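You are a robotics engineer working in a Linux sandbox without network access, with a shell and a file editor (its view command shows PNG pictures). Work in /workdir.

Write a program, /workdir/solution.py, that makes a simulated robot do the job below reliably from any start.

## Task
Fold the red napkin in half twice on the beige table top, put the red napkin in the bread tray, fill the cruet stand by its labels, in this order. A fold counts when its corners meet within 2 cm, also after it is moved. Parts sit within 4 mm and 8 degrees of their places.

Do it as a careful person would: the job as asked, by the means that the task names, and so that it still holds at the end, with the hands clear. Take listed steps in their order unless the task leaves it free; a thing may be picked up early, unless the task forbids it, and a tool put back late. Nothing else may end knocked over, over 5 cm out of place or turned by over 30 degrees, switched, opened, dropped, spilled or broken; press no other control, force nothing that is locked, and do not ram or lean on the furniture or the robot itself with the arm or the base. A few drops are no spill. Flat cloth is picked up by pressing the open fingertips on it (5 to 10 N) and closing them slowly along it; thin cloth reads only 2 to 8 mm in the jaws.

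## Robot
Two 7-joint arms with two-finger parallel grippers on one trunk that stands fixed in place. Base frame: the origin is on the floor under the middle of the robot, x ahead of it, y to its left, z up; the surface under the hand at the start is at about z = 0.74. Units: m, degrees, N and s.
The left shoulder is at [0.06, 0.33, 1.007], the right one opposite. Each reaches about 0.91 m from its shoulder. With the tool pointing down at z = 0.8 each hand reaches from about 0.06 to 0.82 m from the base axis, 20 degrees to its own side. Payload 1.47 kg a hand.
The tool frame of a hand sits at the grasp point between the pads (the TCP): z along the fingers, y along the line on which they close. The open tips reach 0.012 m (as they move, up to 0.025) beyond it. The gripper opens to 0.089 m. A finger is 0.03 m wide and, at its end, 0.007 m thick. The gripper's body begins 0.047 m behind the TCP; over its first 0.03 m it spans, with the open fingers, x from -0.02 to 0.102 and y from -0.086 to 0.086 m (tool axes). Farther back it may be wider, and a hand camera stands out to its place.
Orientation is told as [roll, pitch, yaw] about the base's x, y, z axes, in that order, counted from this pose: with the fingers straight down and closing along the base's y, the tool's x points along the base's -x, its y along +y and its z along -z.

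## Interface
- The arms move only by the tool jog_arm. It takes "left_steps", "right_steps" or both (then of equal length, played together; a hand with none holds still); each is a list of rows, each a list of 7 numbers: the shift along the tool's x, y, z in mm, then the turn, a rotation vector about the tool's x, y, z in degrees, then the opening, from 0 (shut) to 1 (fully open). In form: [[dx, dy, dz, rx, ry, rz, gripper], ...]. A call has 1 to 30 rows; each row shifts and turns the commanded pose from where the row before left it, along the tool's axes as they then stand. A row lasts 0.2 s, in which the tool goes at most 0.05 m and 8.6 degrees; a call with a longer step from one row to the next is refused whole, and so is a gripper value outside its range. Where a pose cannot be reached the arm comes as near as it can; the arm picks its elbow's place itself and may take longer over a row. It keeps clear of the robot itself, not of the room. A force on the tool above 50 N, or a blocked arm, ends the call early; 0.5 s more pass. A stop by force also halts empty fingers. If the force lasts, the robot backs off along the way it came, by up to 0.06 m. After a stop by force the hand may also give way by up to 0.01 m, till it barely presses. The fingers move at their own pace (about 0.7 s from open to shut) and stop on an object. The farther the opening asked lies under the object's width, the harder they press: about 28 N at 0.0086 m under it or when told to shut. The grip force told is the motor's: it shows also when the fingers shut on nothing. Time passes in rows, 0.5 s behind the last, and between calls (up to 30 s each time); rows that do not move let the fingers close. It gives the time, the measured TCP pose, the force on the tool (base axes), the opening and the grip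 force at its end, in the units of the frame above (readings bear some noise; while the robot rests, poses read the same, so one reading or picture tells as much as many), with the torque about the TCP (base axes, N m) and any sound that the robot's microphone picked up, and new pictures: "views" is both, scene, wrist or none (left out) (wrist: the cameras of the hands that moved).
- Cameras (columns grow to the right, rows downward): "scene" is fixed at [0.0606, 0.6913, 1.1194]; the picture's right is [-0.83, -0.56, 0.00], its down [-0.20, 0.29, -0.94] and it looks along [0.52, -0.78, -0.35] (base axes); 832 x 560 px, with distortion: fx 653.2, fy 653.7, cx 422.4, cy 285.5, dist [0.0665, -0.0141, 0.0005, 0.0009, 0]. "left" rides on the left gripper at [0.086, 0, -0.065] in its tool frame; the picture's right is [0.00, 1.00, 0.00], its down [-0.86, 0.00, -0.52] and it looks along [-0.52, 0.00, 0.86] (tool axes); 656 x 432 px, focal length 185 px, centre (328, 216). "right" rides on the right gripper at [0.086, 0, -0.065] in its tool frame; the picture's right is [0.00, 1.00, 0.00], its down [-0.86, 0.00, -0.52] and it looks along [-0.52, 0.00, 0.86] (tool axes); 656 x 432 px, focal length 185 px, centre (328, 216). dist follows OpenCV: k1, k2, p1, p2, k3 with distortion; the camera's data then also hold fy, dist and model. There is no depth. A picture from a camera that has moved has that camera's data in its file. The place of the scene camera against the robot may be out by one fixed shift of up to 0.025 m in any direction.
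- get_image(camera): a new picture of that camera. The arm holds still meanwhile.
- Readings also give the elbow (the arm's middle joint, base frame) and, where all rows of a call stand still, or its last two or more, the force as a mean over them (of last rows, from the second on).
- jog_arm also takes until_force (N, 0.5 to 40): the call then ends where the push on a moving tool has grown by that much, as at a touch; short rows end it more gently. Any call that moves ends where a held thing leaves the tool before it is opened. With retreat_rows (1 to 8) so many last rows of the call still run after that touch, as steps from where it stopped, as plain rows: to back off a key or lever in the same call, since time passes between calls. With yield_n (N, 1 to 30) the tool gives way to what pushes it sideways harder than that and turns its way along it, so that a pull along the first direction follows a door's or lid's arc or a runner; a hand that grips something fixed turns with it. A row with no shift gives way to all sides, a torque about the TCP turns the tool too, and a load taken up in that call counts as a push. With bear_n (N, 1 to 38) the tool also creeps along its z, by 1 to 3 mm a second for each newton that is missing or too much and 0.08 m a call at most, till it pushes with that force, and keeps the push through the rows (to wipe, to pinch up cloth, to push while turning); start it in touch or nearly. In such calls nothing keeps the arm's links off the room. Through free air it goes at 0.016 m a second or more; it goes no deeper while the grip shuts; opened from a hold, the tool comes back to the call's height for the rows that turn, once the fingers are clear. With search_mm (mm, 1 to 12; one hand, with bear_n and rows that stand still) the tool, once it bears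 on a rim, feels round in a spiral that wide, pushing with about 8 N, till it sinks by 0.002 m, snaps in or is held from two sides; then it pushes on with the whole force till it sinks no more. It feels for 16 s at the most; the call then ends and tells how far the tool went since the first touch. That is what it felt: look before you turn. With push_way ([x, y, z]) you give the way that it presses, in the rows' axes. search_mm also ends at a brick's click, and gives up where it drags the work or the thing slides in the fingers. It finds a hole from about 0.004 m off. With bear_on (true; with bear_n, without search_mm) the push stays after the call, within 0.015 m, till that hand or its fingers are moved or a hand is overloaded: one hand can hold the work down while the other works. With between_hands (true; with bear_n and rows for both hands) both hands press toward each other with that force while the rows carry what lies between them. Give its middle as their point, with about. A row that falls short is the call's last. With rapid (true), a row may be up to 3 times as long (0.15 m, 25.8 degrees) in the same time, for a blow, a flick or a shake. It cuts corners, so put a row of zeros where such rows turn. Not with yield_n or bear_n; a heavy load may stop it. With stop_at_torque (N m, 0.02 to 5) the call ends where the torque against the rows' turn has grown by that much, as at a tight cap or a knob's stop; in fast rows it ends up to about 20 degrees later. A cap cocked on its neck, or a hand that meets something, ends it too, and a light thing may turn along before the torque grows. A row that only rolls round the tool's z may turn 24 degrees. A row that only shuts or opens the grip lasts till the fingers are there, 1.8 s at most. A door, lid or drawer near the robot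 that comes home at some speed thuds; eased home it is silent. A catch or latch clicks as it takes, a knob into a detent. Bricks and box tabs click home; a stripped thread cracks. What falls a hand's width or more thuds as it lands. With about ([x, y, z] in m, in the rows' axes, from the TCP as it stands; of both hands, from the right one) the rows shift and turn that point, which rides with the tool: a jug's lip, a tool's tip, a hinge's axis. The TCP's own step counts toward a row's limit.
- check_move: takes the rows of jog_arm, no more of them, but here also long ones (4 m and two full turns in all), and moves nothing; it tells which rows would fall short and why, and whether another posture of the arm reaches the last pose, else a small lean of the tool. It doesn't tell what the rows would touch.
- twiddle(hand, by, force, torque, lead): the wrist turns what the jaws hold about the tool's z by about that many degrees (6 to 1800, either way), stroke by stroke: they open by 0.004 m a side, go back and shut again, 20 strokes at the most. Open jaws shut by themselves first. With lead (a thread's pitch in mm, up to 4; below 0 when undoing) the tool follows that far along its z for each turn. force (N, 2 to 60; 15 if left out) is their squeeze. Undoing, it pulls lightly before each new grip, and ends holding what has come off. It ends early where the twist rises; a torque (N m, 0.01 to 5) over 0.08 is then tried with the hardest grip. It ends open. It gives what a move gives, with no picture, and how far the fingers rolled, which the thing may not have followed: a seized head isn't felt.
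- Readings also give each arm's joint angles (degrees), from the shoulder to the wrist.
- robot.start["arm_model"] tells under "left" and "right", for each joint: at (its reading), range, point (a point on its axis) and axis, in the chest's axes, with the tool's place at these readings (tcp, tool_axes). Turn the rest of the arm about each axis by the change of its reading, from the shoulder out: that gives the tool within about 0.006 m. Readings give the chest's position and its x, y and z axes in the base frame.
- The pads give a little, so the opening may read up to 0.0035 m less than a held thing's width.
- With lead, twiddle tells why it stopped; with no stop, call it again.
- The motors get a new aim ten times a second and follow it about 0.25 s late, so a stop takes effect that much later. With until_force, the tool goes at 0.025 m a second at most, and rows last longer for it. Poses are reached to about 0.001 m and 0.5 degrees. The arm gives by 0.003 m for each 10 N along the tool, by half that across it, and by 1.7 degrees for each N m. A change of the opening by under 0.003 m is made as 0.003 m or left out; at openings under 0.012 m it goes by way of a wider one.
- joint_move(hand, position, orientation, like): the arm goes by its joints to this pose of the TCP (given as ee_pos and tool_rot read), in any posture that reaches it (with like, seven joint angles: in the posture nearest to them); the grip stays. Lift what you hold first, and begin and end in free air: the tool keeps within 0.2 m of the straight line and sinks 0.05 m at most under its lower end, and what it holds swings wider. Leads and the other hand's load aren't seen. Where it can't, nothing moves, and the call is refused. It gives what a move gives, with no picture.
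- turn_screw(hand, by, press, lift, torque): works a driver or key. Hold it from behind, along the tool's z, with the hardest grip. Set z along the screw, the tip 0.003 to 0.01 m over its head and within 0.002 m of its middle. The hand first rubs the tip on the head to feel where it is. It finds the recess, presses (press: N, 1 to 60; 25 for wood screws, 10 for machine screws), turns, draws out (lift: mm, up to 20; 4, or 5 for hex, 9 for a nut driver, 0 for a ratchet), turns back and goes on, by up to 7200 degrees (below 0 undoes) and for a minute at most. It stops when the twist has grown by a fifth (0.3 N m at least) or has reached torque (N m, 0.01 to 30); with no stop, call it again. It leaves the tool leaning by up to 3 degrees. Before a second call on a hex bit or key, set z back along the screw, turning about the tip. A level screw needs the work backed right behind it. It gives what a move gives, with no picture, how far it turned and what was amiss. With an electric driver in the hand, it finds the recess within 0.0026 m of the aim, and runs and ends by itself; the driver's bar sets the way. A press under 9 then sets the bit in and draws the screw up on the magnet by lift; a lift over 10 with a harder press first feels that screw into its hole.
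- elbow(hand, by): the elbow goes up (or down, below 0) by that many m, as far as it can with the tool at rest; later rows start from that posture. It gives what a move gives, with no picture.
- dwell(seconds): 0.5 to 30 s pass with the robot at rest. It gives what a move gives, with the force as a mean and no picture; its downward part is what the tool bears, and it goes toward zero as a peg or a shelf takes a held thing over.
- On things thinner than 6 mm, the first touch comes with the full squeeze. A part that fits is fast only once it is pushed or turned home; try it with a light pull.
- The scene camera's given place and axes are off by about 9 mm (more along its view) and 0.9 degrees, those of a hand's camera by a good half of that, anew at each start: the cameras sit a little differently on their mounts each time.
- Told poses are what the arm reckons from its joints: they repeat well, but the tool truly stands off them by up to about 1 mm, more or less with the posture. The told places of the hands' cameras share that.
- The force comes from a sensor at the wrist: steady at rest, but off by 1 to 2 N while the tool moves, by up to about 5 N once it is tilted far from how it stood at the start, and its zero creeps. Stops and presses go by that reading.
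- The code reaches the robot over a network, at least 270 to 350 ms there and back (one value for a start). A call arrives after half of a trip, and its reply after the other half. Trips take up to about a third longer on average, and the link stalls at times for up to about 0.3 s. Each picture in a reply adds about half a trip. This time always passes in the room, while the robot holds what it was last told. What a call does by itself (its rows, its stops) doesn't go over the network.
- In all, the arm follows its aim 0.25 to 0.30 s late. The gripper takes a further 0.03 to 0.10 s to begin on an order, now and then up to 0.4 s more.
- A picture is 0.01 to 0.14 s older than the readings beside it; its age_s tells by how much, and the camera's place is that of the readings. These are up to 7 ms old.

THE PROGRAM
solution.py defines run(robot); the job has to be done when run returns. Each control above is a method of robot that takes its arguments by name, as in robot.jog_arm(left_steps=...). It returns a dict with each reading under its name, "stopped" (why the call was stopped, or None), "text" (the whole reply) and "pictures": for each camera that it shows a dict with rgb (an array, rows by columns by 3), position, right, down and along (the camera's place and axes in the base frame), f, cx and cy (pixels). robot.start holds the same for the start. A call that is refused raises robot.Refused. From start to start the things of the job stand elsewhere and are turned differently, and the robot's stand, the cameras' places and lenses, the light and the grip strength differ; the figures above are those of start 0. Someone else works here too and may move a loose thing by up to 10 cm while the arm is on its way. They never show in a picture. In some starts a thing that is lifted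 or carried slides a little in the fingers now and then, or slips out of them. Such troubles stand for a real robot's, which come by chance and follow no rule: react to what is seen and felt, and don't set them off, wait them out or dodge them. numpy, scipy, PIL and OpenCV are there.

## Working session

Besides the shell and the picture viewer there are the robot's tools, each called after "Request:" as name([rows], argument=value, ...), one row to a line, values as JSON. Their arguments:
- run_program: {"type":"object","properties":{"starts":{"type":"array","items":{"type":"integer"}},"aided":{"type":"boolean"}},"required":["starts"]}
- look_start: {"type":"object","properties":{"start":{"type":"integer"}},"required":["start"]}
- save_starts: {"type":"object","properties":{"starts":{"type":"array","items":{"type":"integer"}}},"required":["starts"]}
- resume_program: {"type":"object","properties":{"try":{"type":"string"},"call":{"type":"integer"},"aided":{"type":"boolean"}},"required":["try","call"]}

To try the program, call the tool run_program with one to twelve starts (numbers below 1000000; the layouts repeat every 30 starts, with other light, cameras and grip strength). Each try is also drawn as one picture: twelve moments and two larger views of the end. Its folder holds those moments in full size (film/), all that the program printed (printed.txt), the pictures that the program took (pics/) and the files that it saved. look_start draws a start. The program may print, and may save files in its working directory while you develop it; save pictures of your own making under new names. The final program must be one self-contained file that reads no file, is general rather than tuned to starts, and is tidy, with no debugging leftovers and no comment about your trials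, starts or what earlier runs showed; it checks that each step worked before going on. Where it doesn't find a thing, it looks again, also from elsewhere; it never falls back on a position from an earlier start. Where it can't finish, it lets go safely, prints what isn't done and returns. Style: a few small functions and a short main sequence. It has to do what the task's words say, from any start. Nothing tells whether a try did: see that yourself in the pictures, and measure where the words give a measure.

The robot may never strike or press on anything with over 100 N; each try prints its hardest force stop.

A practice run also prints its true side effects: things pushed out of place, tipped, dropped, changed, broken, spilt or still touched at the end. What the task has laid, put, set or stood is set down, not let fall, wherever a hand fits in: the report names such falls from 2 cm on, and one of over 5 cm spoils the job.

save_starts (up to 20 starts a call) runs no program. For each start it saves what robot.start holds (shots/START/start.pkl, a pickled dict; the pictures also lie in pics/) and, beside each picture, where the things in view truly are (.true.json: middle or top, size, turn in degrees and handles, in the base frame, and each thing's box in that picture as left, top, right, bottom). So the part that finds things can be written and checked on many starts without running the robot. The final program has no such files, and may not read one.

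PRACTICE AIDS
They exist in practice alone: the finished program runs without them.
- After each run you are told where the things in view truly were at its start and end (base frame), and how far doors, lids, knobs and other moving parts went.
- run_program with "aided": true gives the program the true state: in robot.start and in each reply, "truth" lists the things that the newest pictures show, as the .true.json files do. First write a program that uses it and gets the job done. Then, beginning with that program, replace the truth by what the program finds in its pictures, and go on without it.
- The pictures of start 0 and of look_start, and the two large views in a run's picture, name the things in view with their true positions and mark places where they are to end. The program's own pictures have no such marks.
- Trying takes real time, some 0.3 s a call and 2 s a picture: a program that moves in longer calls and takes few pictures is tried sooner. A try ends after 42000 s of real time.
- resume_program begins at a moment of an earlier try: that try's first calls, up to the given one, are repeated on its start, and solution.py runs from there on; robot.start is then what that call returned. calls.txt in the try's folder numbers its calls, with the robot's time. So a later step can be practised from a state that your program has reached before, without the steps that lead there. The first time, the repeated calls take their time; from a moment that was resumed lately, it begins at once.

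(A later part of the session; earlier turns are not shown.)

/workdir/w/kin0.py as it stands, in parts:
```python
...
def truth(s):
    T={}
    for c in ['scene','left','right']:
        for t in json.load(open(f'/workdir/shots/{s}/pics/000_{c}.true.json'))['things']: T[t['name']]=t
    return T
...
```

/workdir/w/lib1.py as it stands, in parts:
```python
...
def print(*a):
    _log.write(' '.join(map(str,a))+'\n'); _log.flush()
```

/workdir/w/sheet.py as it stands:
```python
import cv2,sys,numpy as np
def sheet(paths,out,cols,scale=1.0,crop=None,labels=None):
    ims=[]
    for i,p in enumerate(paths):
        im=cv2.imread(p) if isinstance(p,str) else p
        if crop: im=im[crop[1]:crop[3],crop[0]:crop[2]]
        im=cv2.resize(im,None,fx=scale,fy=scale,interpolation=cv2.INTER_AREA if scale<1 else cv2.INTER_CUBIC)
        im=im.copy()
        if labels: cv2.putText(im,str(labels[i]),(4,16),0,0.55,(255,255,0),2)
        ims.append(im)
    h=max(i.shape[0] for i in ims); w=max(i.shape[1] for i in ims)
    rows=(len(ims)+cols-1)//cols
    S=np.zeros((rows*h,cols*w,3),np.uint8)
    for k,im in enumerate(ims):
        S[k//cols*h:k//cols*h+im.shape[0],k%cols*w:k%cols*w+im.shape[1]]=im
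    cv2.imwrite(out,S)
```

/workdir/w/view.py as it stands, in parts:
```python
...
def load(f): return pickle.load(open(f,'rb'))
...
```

View /workdir/w/a.jpg

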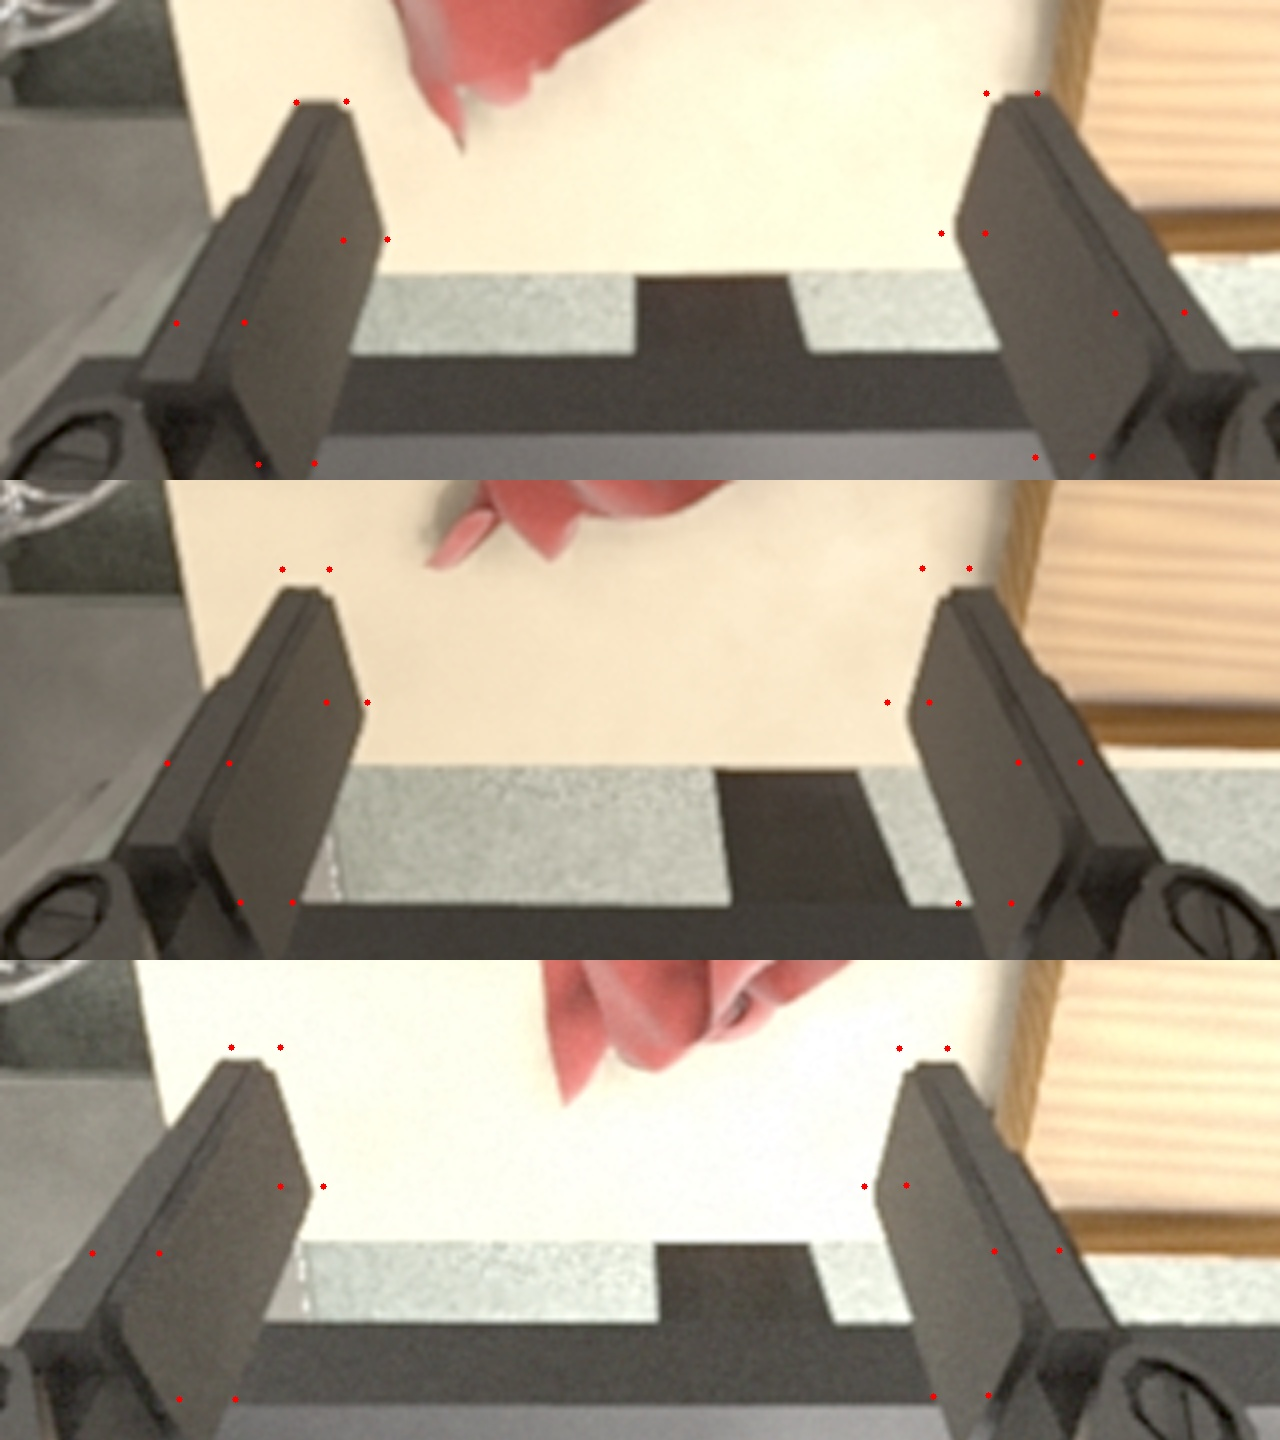

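```bash
cd /workdir; python3 -c "
import sys,glob; sys.path.insert(0,'w')
from view import *
ims=[];lab=[]
for s in (0,5,10,13,25,8):
  for k in (2,7,10):
    ims.append(load(glob.glob(f'runs/006_start{s}/shot_{k:03d}*')[0])['pic']['rgb'][:280,60:600,::-1]); lab.append(f'{s} {k}')
sheet(ims,'w/a.jpg',3,1.1,labels=lab)"
```

```text
(no output)
```

View /workdir/w/a.jpg

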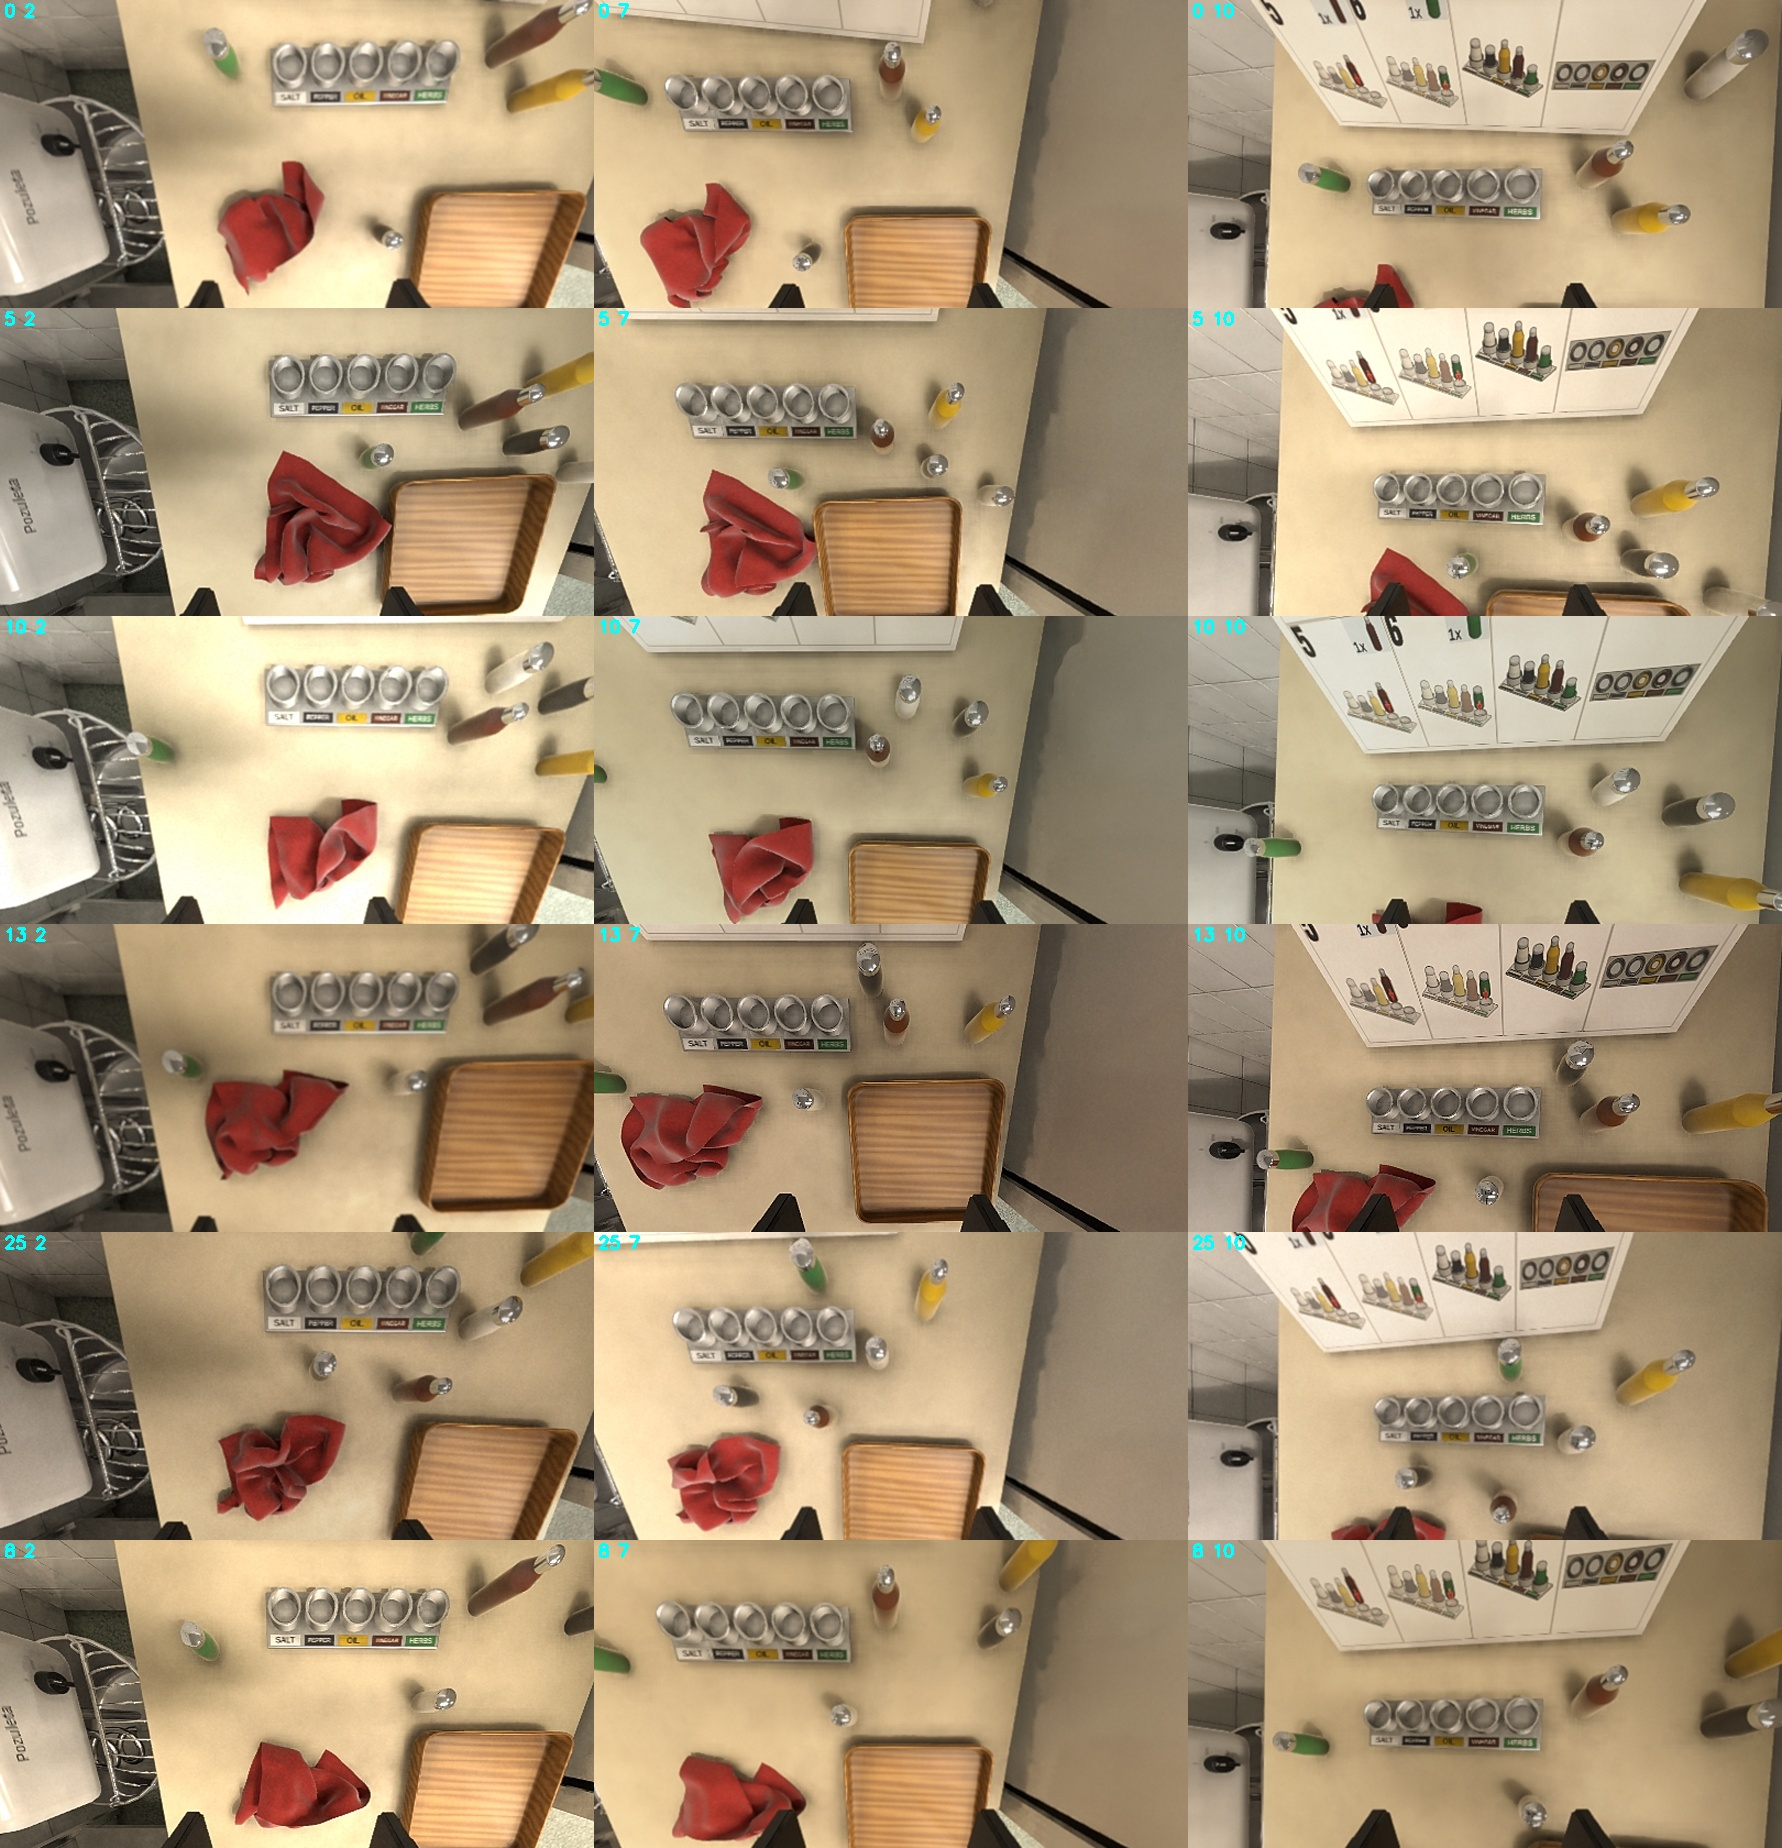

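```bash
cd /workdir; ls; ls w; cat w/lib1.py; cat w/kin0.py; cat w/view.py
```

```text
pics
runs
shots
solution.py
start0
w
a.jpg
a.png
b.jpg
cal.py
e1.py
e2.py
e3.py
e4.py
kin0.py
lib0.py
lib1.py
sc0.jpg
sc15.jpg
sheet.py
t1.py
t2.py
view.py
import numpy as np, cv2, pickle, time, os, re
from scipy.spatial.transform import Rotation as Rot
np.set_printoptions(precision=3,suppress=True,linewidth=170)
R0=np.diag([-1.,1.,-1.]); FULL=0.0887; ZT=0.74
SH={'left':np.array([.06,.33,1.007]),'right':np.array([.06,-.33,1.007])}
START=int(re.findall(r'start(\d+)',os.getcwd())[-1]) if 'start' in os.getcwd() else -1
def V(*a): return np.hstack(a).astype(float)
def unit(v): return v/np.linalg.norm(v)
def dirv(a): return np.array([np.cos(np.radians(a)),np.sin(np.radians(a))])
def az(v): return np.degrees(np.arctan2(v[1],v[0]))
def wrap(a,c=0,p=360): return (a-c+p/2)%p+c-p/2
def orient(spin,lx=0,ly=0):
    """spin: azimuth of camera side; (lx,ly): degrees that the fingers lean toward +x,+y"""
    return Rot.from_rotvec(np.radians([ly,-lx,0])).as_matrix()@Rot.from_euler('z',spin+180,degrees=True).as_matrix()@R0
class Bot:
    def __init__(s,robot):
        s.r=robot; s.last=robot.start; s.n=0; s.truth={}; s.t0=time.time()
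        s.grip={h:min(FULL,robot.start[h+'_grip_width']) if robot.start[h+'_grip_force']<10 else 0 for h in SH}
        s.take(robot.start)
    def take(s,o):
        if 'left_ee_pos' in o: s.last=o
        tr=o.get('truth')
        if tr:
            for t in (tr['things'] if isinstance(tr,dict) else tr): s.truth[t['name']]=t
        if o.get('stopped'): print('STOPPED',o['stopped'][:110])
        return o
    def R(s,h): return Rot.from_euler('xyz',s.last[h+'_tool_rot'],degrees=True).as_matrix()@R0
    def pose(s,h):
        p=np.array(s.last[h+'_ee_pos']); R=s.R(h); z=R[:,2]
        lean=np.degrees(np.arccos(min(1,-z[2])))*z[:2]/max(1e-9,np.hypot(*z[:2]))
        x=Rot.from_rotvec(np.radians([-lean[1],lean[0],0])).apply(R[:,0])
        j7=s.last[h+'_joint angles'][6]*(1 if h=='left' else -1)
        return V(p,wrap(az(x),az(p-SH[h])+j7),lean,s.grip[h])
    def go(s,left=None,right=None,step=0.04,turn=8,rest=0,**kw):
        """waypoints: dict(p=,z=,spin=,lean=,w=,n=)"""
        ways={h:(w if isinstance(w,list) else [w]) for h,w in(('left',left),('right',right)) if w}
        cur={h:s.pose(h) for h in ways}; path={h:[cur[h]] for h in ways}
        for i in range(max(map(len,ways.values()))):
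            nxt={};k=1
            for h,w in ways.items():
                a=cur[h].copy(); d=w[i] if i<len(w) else {}
                if 'p' in d: a[:len(d['p'])]=d['p']
                if 'd' in d: a[:3]+=d['d']
                if 'z' in d: a[2]=d['z']
                if 'spin' in d: a[3]=d['spin']
                if 'lean' in d: a[4:6]=d['lean']
                if 'w' in d: a[6]=d['w']
                e=a-cur[h]; nxt[h]=a
                k=max(k,d.get('n',1),int(np.ceil(np.linalg.norm(e[:3])/step)),int(np.ceil((abs(e[3])+np.hypot(*e[4:6]))/turn)))
            for h in ways: path[h]+=[cur[h]+(nxt[h]-cur[h])*(j+1)/k for j in range(k)]
            cur=nxt
        rows={}
        for h,P in path.items():
            P+=[P[-1]]*rest
            Rs=[orient(*a[3:6]) for a in P]
            rows[h]=[[*map(float,Rs[j].T@(P[j+1][:3]-P[j][:3])*1000),*map(float,Rot.from_matrix(Rs[j].T@Rs[j+1]).as_rotvec(degrees=True)),float(np.clip(P[j+1][6]/FULL,0,1))] for j in range(len(P)-1)]
        n=len(next(iter(rows.values())))
        for i in range(0,n,30):
            o=s.take(s.r.jog_arm(**{h+'_steps':rows[h][i:i+30] for h in rows},**kw))
            for h in rows: s.grip[h]=rows[h][min(n,i+30)-1][6]*FULL
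            if o['stopped']: break
        if not kw:
            for h in ways:
                e=s.pose(h)-cur[h]
                if np.linalg.norm(e[:3])>0.004 or np.abs(e[3:6]).max()>2: print('SHORT',h,cur[h],e,s.last[h+'_joint angles'])
        return o
    def shot(s,cam,tag=''):
        o=s.take(s.r.get_image(camera=cam)); p=o['pictures'][cam]
        pickle.dump(dict(pic=p,truth=dict(s.truth),last={k:v for k,v in s.last.items() if k not in('pictures',)}),open(f'shot_{s.n:03d}_{cam}_{tag}.pkl','wb')); s.n+=1
        return p
    def say(s,h,tag=''):
        o=s.last; print(f"{tag} t{o['time']} wall{time.time()-s.t0:.0f} {h}",s.pose(h)[:6],'F',o[h+'_wrist_force'],'w',o[h+'_grip_width'])
    def corners(s): return np.array(s.truth['red napkin']['own_corners'])
    def nap(s,tag=''):
        n=s.truth['red napkin']; print(tag,'own',n['own_corners'],'open',n['lies_open'],'top',n['top_z'])
    def pinch(s,h,xy,spin,w=0.035,force=6,rows=6,lean=(0,0)):
        s.go(**{h:[dict(p=V(xy,0.83),spin=spin,w=w,lean=lean),dict(z=ZT+0.028,n=3)]})
        s.go(**{h:dict(w=0,n=rows)},bear_n=force); s.say(h,'pinch')
_log=open('log.txt','a')
def print(*a):
    _log.write(' '.join(map(str,a))+'\n'); _log.flush()
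import numpy as np,pickle,json
from scipy.spatial.transform import Rotation as Rot
def fk(m,q,chest=np.array([0,0,1.007])):
    R=np.eye(3);t=np.zeros(3);P=[];A=[]
    for p,a,d in zip(np.array(m['point']),np.array(m['axis']),np.radians(np.array(q)-m['at'])):
        P.append(R@p+t+chest);A.append(R@a)
        S=Rot.from_rotvec(a/np.linalg.norm(a)*d).as_matrix()
        t=t+R@(p-S@p);R=R@S
    return R@m['tcp']+t+chest,R@np.array(m['tool_axes']).T,np.array(P),np.array(A)
def truth(s):
    T={}
    for c in ['scene','left','right']:
        for t in json.load(open(f'/workdir/shots/{s}/pics/000_{c}.true.json'))['things']: T[t['name']]=t
    return T
def start(s): return pickle.load(open(f'/workdir/shots/{s}/start.pkl','rb'))
import sys,glob,pickle,re,numpy as np,cv2
sys.path.insert(0,'/workdir/w')
from sheet import sheet
def proj(p,X):
    d=np.atleast_2d(X)-p['position']; z=d@p['along']
    return np.c_[p['cx']+p['f']*(d@p['right'])/z,p['cy']+p['f']*(d@p['down'])/z]
def topdown(p,x0,x1,y0,y1,res=0.001,z=0.741):
    xs=np.arange(x1,x0,-res); ys=np.arange(y1,y0,-res)
    X,Y=np.meshgrid(xs,ys,indexing='ij'); uv=proj(p,np.c_[X.ravel(),Y.ravel(),np.full(X.size,z)]).astype(np.float32)
    return cv2.remap(p['rgb'],uv[:,0].reshape(X.shape),uv[:,1].reshape(X.shape),cv2.INTER_CUBIC)
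def load(f): return pickle.load(open(f,'rb'))
def draw(f,top=False,mark=True):
    d=load(f); p=d['pic']; K=np.array(d['truth']['red napkin']['own_corners']) if 'red napkin' in d['truth'] else np.zeros((0,3))
    if top:
        T=d['truth'].get('beige table top',{}).get('top') or d['T']; x1,y1=T[0]+.05,T[1]+.40
        im=topdown(p,T[0]-.42,x1,T[1]-.12,y1)[...,::-1].copy()
        C=p['position']; G=C+(K-C)*((0.741-C[2])/(K[:,2:]-C[2])); uv=np.c_[(y1-G[:,1])*1000,(x1-G[:,0])*1000]
    else: im=p['rgb'][...,::-1].copy(); uv=proj(p,K) if len(K) else []
    if mark:
        for i,u in enumerate(uv):
            if abs(u).max()<3000: u=tuple(int(a) for a in u); cv2.circle(im,u,5,(255,255,0),1); cv2.putText(im,str(i),(u[0]+6,u[1]),0,0.5,(255,255,0),1)
    return im
if __name__=='__main__':
    cols=int(sys.argv[1]); scale=float(sys.argv[2]); ims=[];lab=[]
    for run in sorted(glob.glob('/workdir/runs/'+sys.argv[3]),key=lambda r:[int(x) for x in re.findall(r'\d+',r)]):
        for pat in sys.argv[4:]:
            top=pat.startswith('T:'); pat=pat[2:] if top else pat
            fs=sorted(glob.glob(run+'/shot_'+pat+'.pkl'))
            for f in fs: ims.append(draw(f,top)); lab.append(run.split('start')[-1]+' '+f.split('shot_')[-1][:-4])
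            if not fs: ims.append(np.zeros((10,10,3),np.uint8)); lab.append('')
    sheet(ims,'/workdir/w/a.jpg',cols,scale,labels=lab)
```

```bash
cd /workdir; cat w/e2.py; cat w/e4.py; ls runs; ls runs/006_start0 runs/006_start0/*/ | head -80
```

```text
def run(robot):
    b=Bot(robot); T=np.array(b.truth['beige table top']['top'][:2]); rel=lambda x,y,z: V(T+[x,y],z)
    K=b.corners(); c=np.array(b.truth['red napkin']['centre'])
    b.go(left=dict(p=V(c[0]+.03,c[1]+.03,0.95),spin=0),right=dict(p=rel(-.27,-.2,0.98),spin=0)); b.shot('left','heap')
    k=K[0]; d=unit((c-k)[:2]); sp=wrap(az(-d),0,180)
    b.pinch('left',k[:2]+0.012*d,sp,w=0.04)
    b.go(left=[dict(p=V(k[:2]+.03*d,0.88)),dict(p=rel(-.22,.10,1.10)),dict(p=rel(-.25,.05,1.25))],right=dict(p=rel(-.27,-.2,0.96),spin=-90,lean=(0,35)),step=0.03,rest=5); b.say('left','up')
    b.shot('right','hang'); b.nap('hang')
    b.go(left=dict(spin=sp+90),rest=3); b.shot('right','hang'); b.nap('hang')
    b.go(left=[dict(p=rel(-.25,.03,1.19)),dict(p=rel(-.25,.10,1.10)),dict(p=rel(-.24,.34,0.88))],right=dict(p=rel(-.25,-.05,0.93),spin=-90,lean=(0,0)),step=0.025); b.say('left','laid')
    b.shot('right','kite'); b.shot('left','kite'); b.nap('kite')
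    K=b.corners(); k=K[2]; d=unit(b.pose('left')[:2]-k[:2])
    b.pinch('right',k[:2]+0.015*d,-90,w=0.04); b.shot('right','pinched')
    b.go(left=dict(p=rel(-.14,.33,1.06),spin=90),right=dict(p=rel(-.14,-.02,1.06)),step=0.03)
    b.go(right=dict(d=(0,-.08,0)),until_force=3); b.say('right','taut'); b.say('left','taut')
    b.shot('right','tent'); b.shot('scene','tent'); b.nap('tent')
    b.go(right=dict(d=(0,.01,0)))
    W=[dict(z=1.0),dict(d=(-.17,0,-.21))]
    b.go(left=W,right=W,step=0.02)
    b.go(left=[dict(w=0.05,n=3),dict(z=0.95,w=FULL)]); b.go(left=dict(p=rel(-.2,.2,1.0)))
    b.shot('left','tri'); b.shot('right','tri'); b.nap('tri'); b.say('left','end')
def run(robot):
    b=Bot(robot)
    b.go(left=dict(p=(.40,.15,1.10),spin=-120)); b.shot('left','s')
    T=np.array(b.truth['beige table top']['top'][:2]); rel=lambda x,y,z: V(T+[x,y],z)
    p=b.pose('right'); S=SH['right'][:2]
    if p[1]<-.4:
        a=az(p[:2]-S)
        b.go(right=dict(d=(-.07,0,0),w=0.02))
        a=az(b.pose('right')[:2]-S)
        b.go(right=dict(p=V(S+.25*dirv(a),1.33),spin=a-90)); b.say('right'); print(b.last['right_joint angles'],b.last['right_elbow'])
        for x in [a]+list(np.linspace(a,45,6))[1:]:
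            b.go(right=dict(p=V(S+.15*dirv(x),1.33),spin=x-90)); b.say('right'); print(b.last['right_joint angles'],b.last['right_elbow'])
        b.go(right=dict(p=V(S+.3*dirv(45),1.25),w=FULL))
    b.go(right=dict(p=rel(-.33,-.2,1.12),spin=-60)); print(b.last['right_joint angles'],b.last['right_elbow'])
    for (x,y,z,sp,ln) in [(-.15,.12,1.0,-90,(0,0)),(-.15,.12,1.0,0,(15,0)),(-.1,.1,1.0,100,(0,0)),(-.08,.2,.93,60,(25,0)),(-.15,.10,.95,-120,(0,0))]:
        b.go(left=dict(p=rel(x,y,z),spin=sp,lean=ln)); b.shot('left','s'); print(b.last['left_joint angles'],b.last['left_elbow'])
    b.go(left=dict(p=rel(-.25,.33,1.1),spin=60))
    for (x,y,z,sp,ln) in [(-.15,-.15,1.0,-90,(0,0)),(-.12,-.15,1.0,0,(15,0)),(-.1,-.15,1.0,100,(0,0)),(-.08,-.15,.93,150,(-10,0)),(-.05,-.05,.93,0,(30,10))]:
        b.go(right=dict(p=rel(x,y,z),spin=sp,lean=ln)); b.shot('right','s'); print(b.last['right_joint angles'],b.last['right_elbow'])
003_start0
004_start1
004_start10
004_start15
004_start19
004_start28
004_start8
005_start15
006_start0
006_start10
006_start13
006_start17
006_start20
006_start22
006_start25
006_start27
006_start5
006_start8
runs/006_start0:
cal_left.npy
cal_right.npy
calls.txt
film
film.png
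log.txt
pics
printed.txt
shot_000_left_s.pkl
shot_001_left_s.pkl
shot_002_left_s.pkl
shot_003_left_s.pkl
shot_004_left_s.pkl
shot_005_left_s.pkl
shot_006_right_s.pkl
shot_007_right_s.pkl
shot_008_right_s.pkl
shot_009_right_s.pkl
shot_010_right_s.pkl
solution.py

runs/006_start0/film/:
00_0s.png
01_10s.png
02_16s.png
03_16s.png
04_24s.png
05_31s.png
06_37s.png
07_44s.png
08_51s.png
09_51s.png
10_57s.png
11_58s.png

runs/006_start0/pics/:
000_left.json
000_left.png
000_right.json
000_right.png
000_scene.json
000_scene.png
002_left.json
002_left.png
006_left.json
006_left.png
009_left.json
009_left.png
011_left.json
011_left.png
014_left.json
014_left.png
017_left.json
017_left.png
021_right.json
021_right.png
024_right.json
024_right.png
026_right.json
026_right.png
029_right.json
029_right.png
032_right.json
032_right.png
```

```bash
cd /workdir; python3 w/view.py 3 0.9 '006_start0' '00[1-9]*'; python3 -c "
import sys;sys.path.insert(0,'w')
from kin0 import *
T=truth(0)
for k,v in T.items(): print({a:b for a,b in v.items() if a!='box'})
"
```

```text
{'name': 'red napkin', 'centre': [0.484, 0.128, 0.76], 'corners': [[0.366, 0.164, 0.757], [0.544, 0.028, 0.756], [0.602, 0.083, 0.741], [0.49, 0.208, 0.752]], 'top_z': 0.807, 'own_corners': [[0.366, 0.164, 0.757], [0.454, 0.118, 0.741], [0.6, 0.097, 0.741], [0.422, 0.185, 0.765]], 'lies_open': 0.2}
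{'name': 'beige table top', 'top': [0.66, -0.05, 0.74], 'size': [0.7, 0.74], 'yaw': -90.0}
{'name': 'set basket', 'top': [0.433, -0.25, 0.744], 'size': [0.227, 0.227], 'yaw': -89.0}
{'name': 'salt cellar', 'centre': [0.845, -0.327, 0.771], 'size': [0.032, 0.032, 0.062], 'yaw': -75.0, 'tilt': 0, 'foot_top_z': [0.74, 0.802]}
{'name': 'pepper pot', 'centre': [0.484, -0.07, 0.771], 'size': [0.032, 0.032, 0.062], 'yaw': -162.0, 'tilt': 0, 'foot_top_z': [0.74, 0.802]}
{'name': 'oil cruet', 'centre': [0.678, -0.252, 0.787], 'size': [0.032, 0.032, 0.095], 'yaw': 99.0, 'tilt': 0, 'foot_top_z': [0.74, 0.835]}
{'name': 'vinegar cruet', 'centre': [0.734, -0.206, 0.787], 'size': [0.032, 0.032, 0.095], 'yaw': 173.0, 'tilt': 0, 'foot_top_z': [0.74, 0.835]}
{'name': 'herb shaker', 'centre': [0.726, 0.165, 0.771], 'size': [0.032, 0.032, 0.062], 'yaw': -127.0, 'tilt': 0, 'foot_top_z': [0.74, 0.802]}
{'name': 'bread tray', 'centre': [0.433, -0.25, 0.757], 'size': [0.235, 0.235, 0.035], 'yaw': -89.0, 'tilt': 0, 'foot_top_z': [0.74, 0.775]}
{'name': 'cruet stand', 'centre': [0.712, -0.02, 0.752], 'size': [0.255, 0.07, 0.025], 'yaw': -90.0, 'tilt': 0, 'foot_top_z': [0.74, 0.765]}
```

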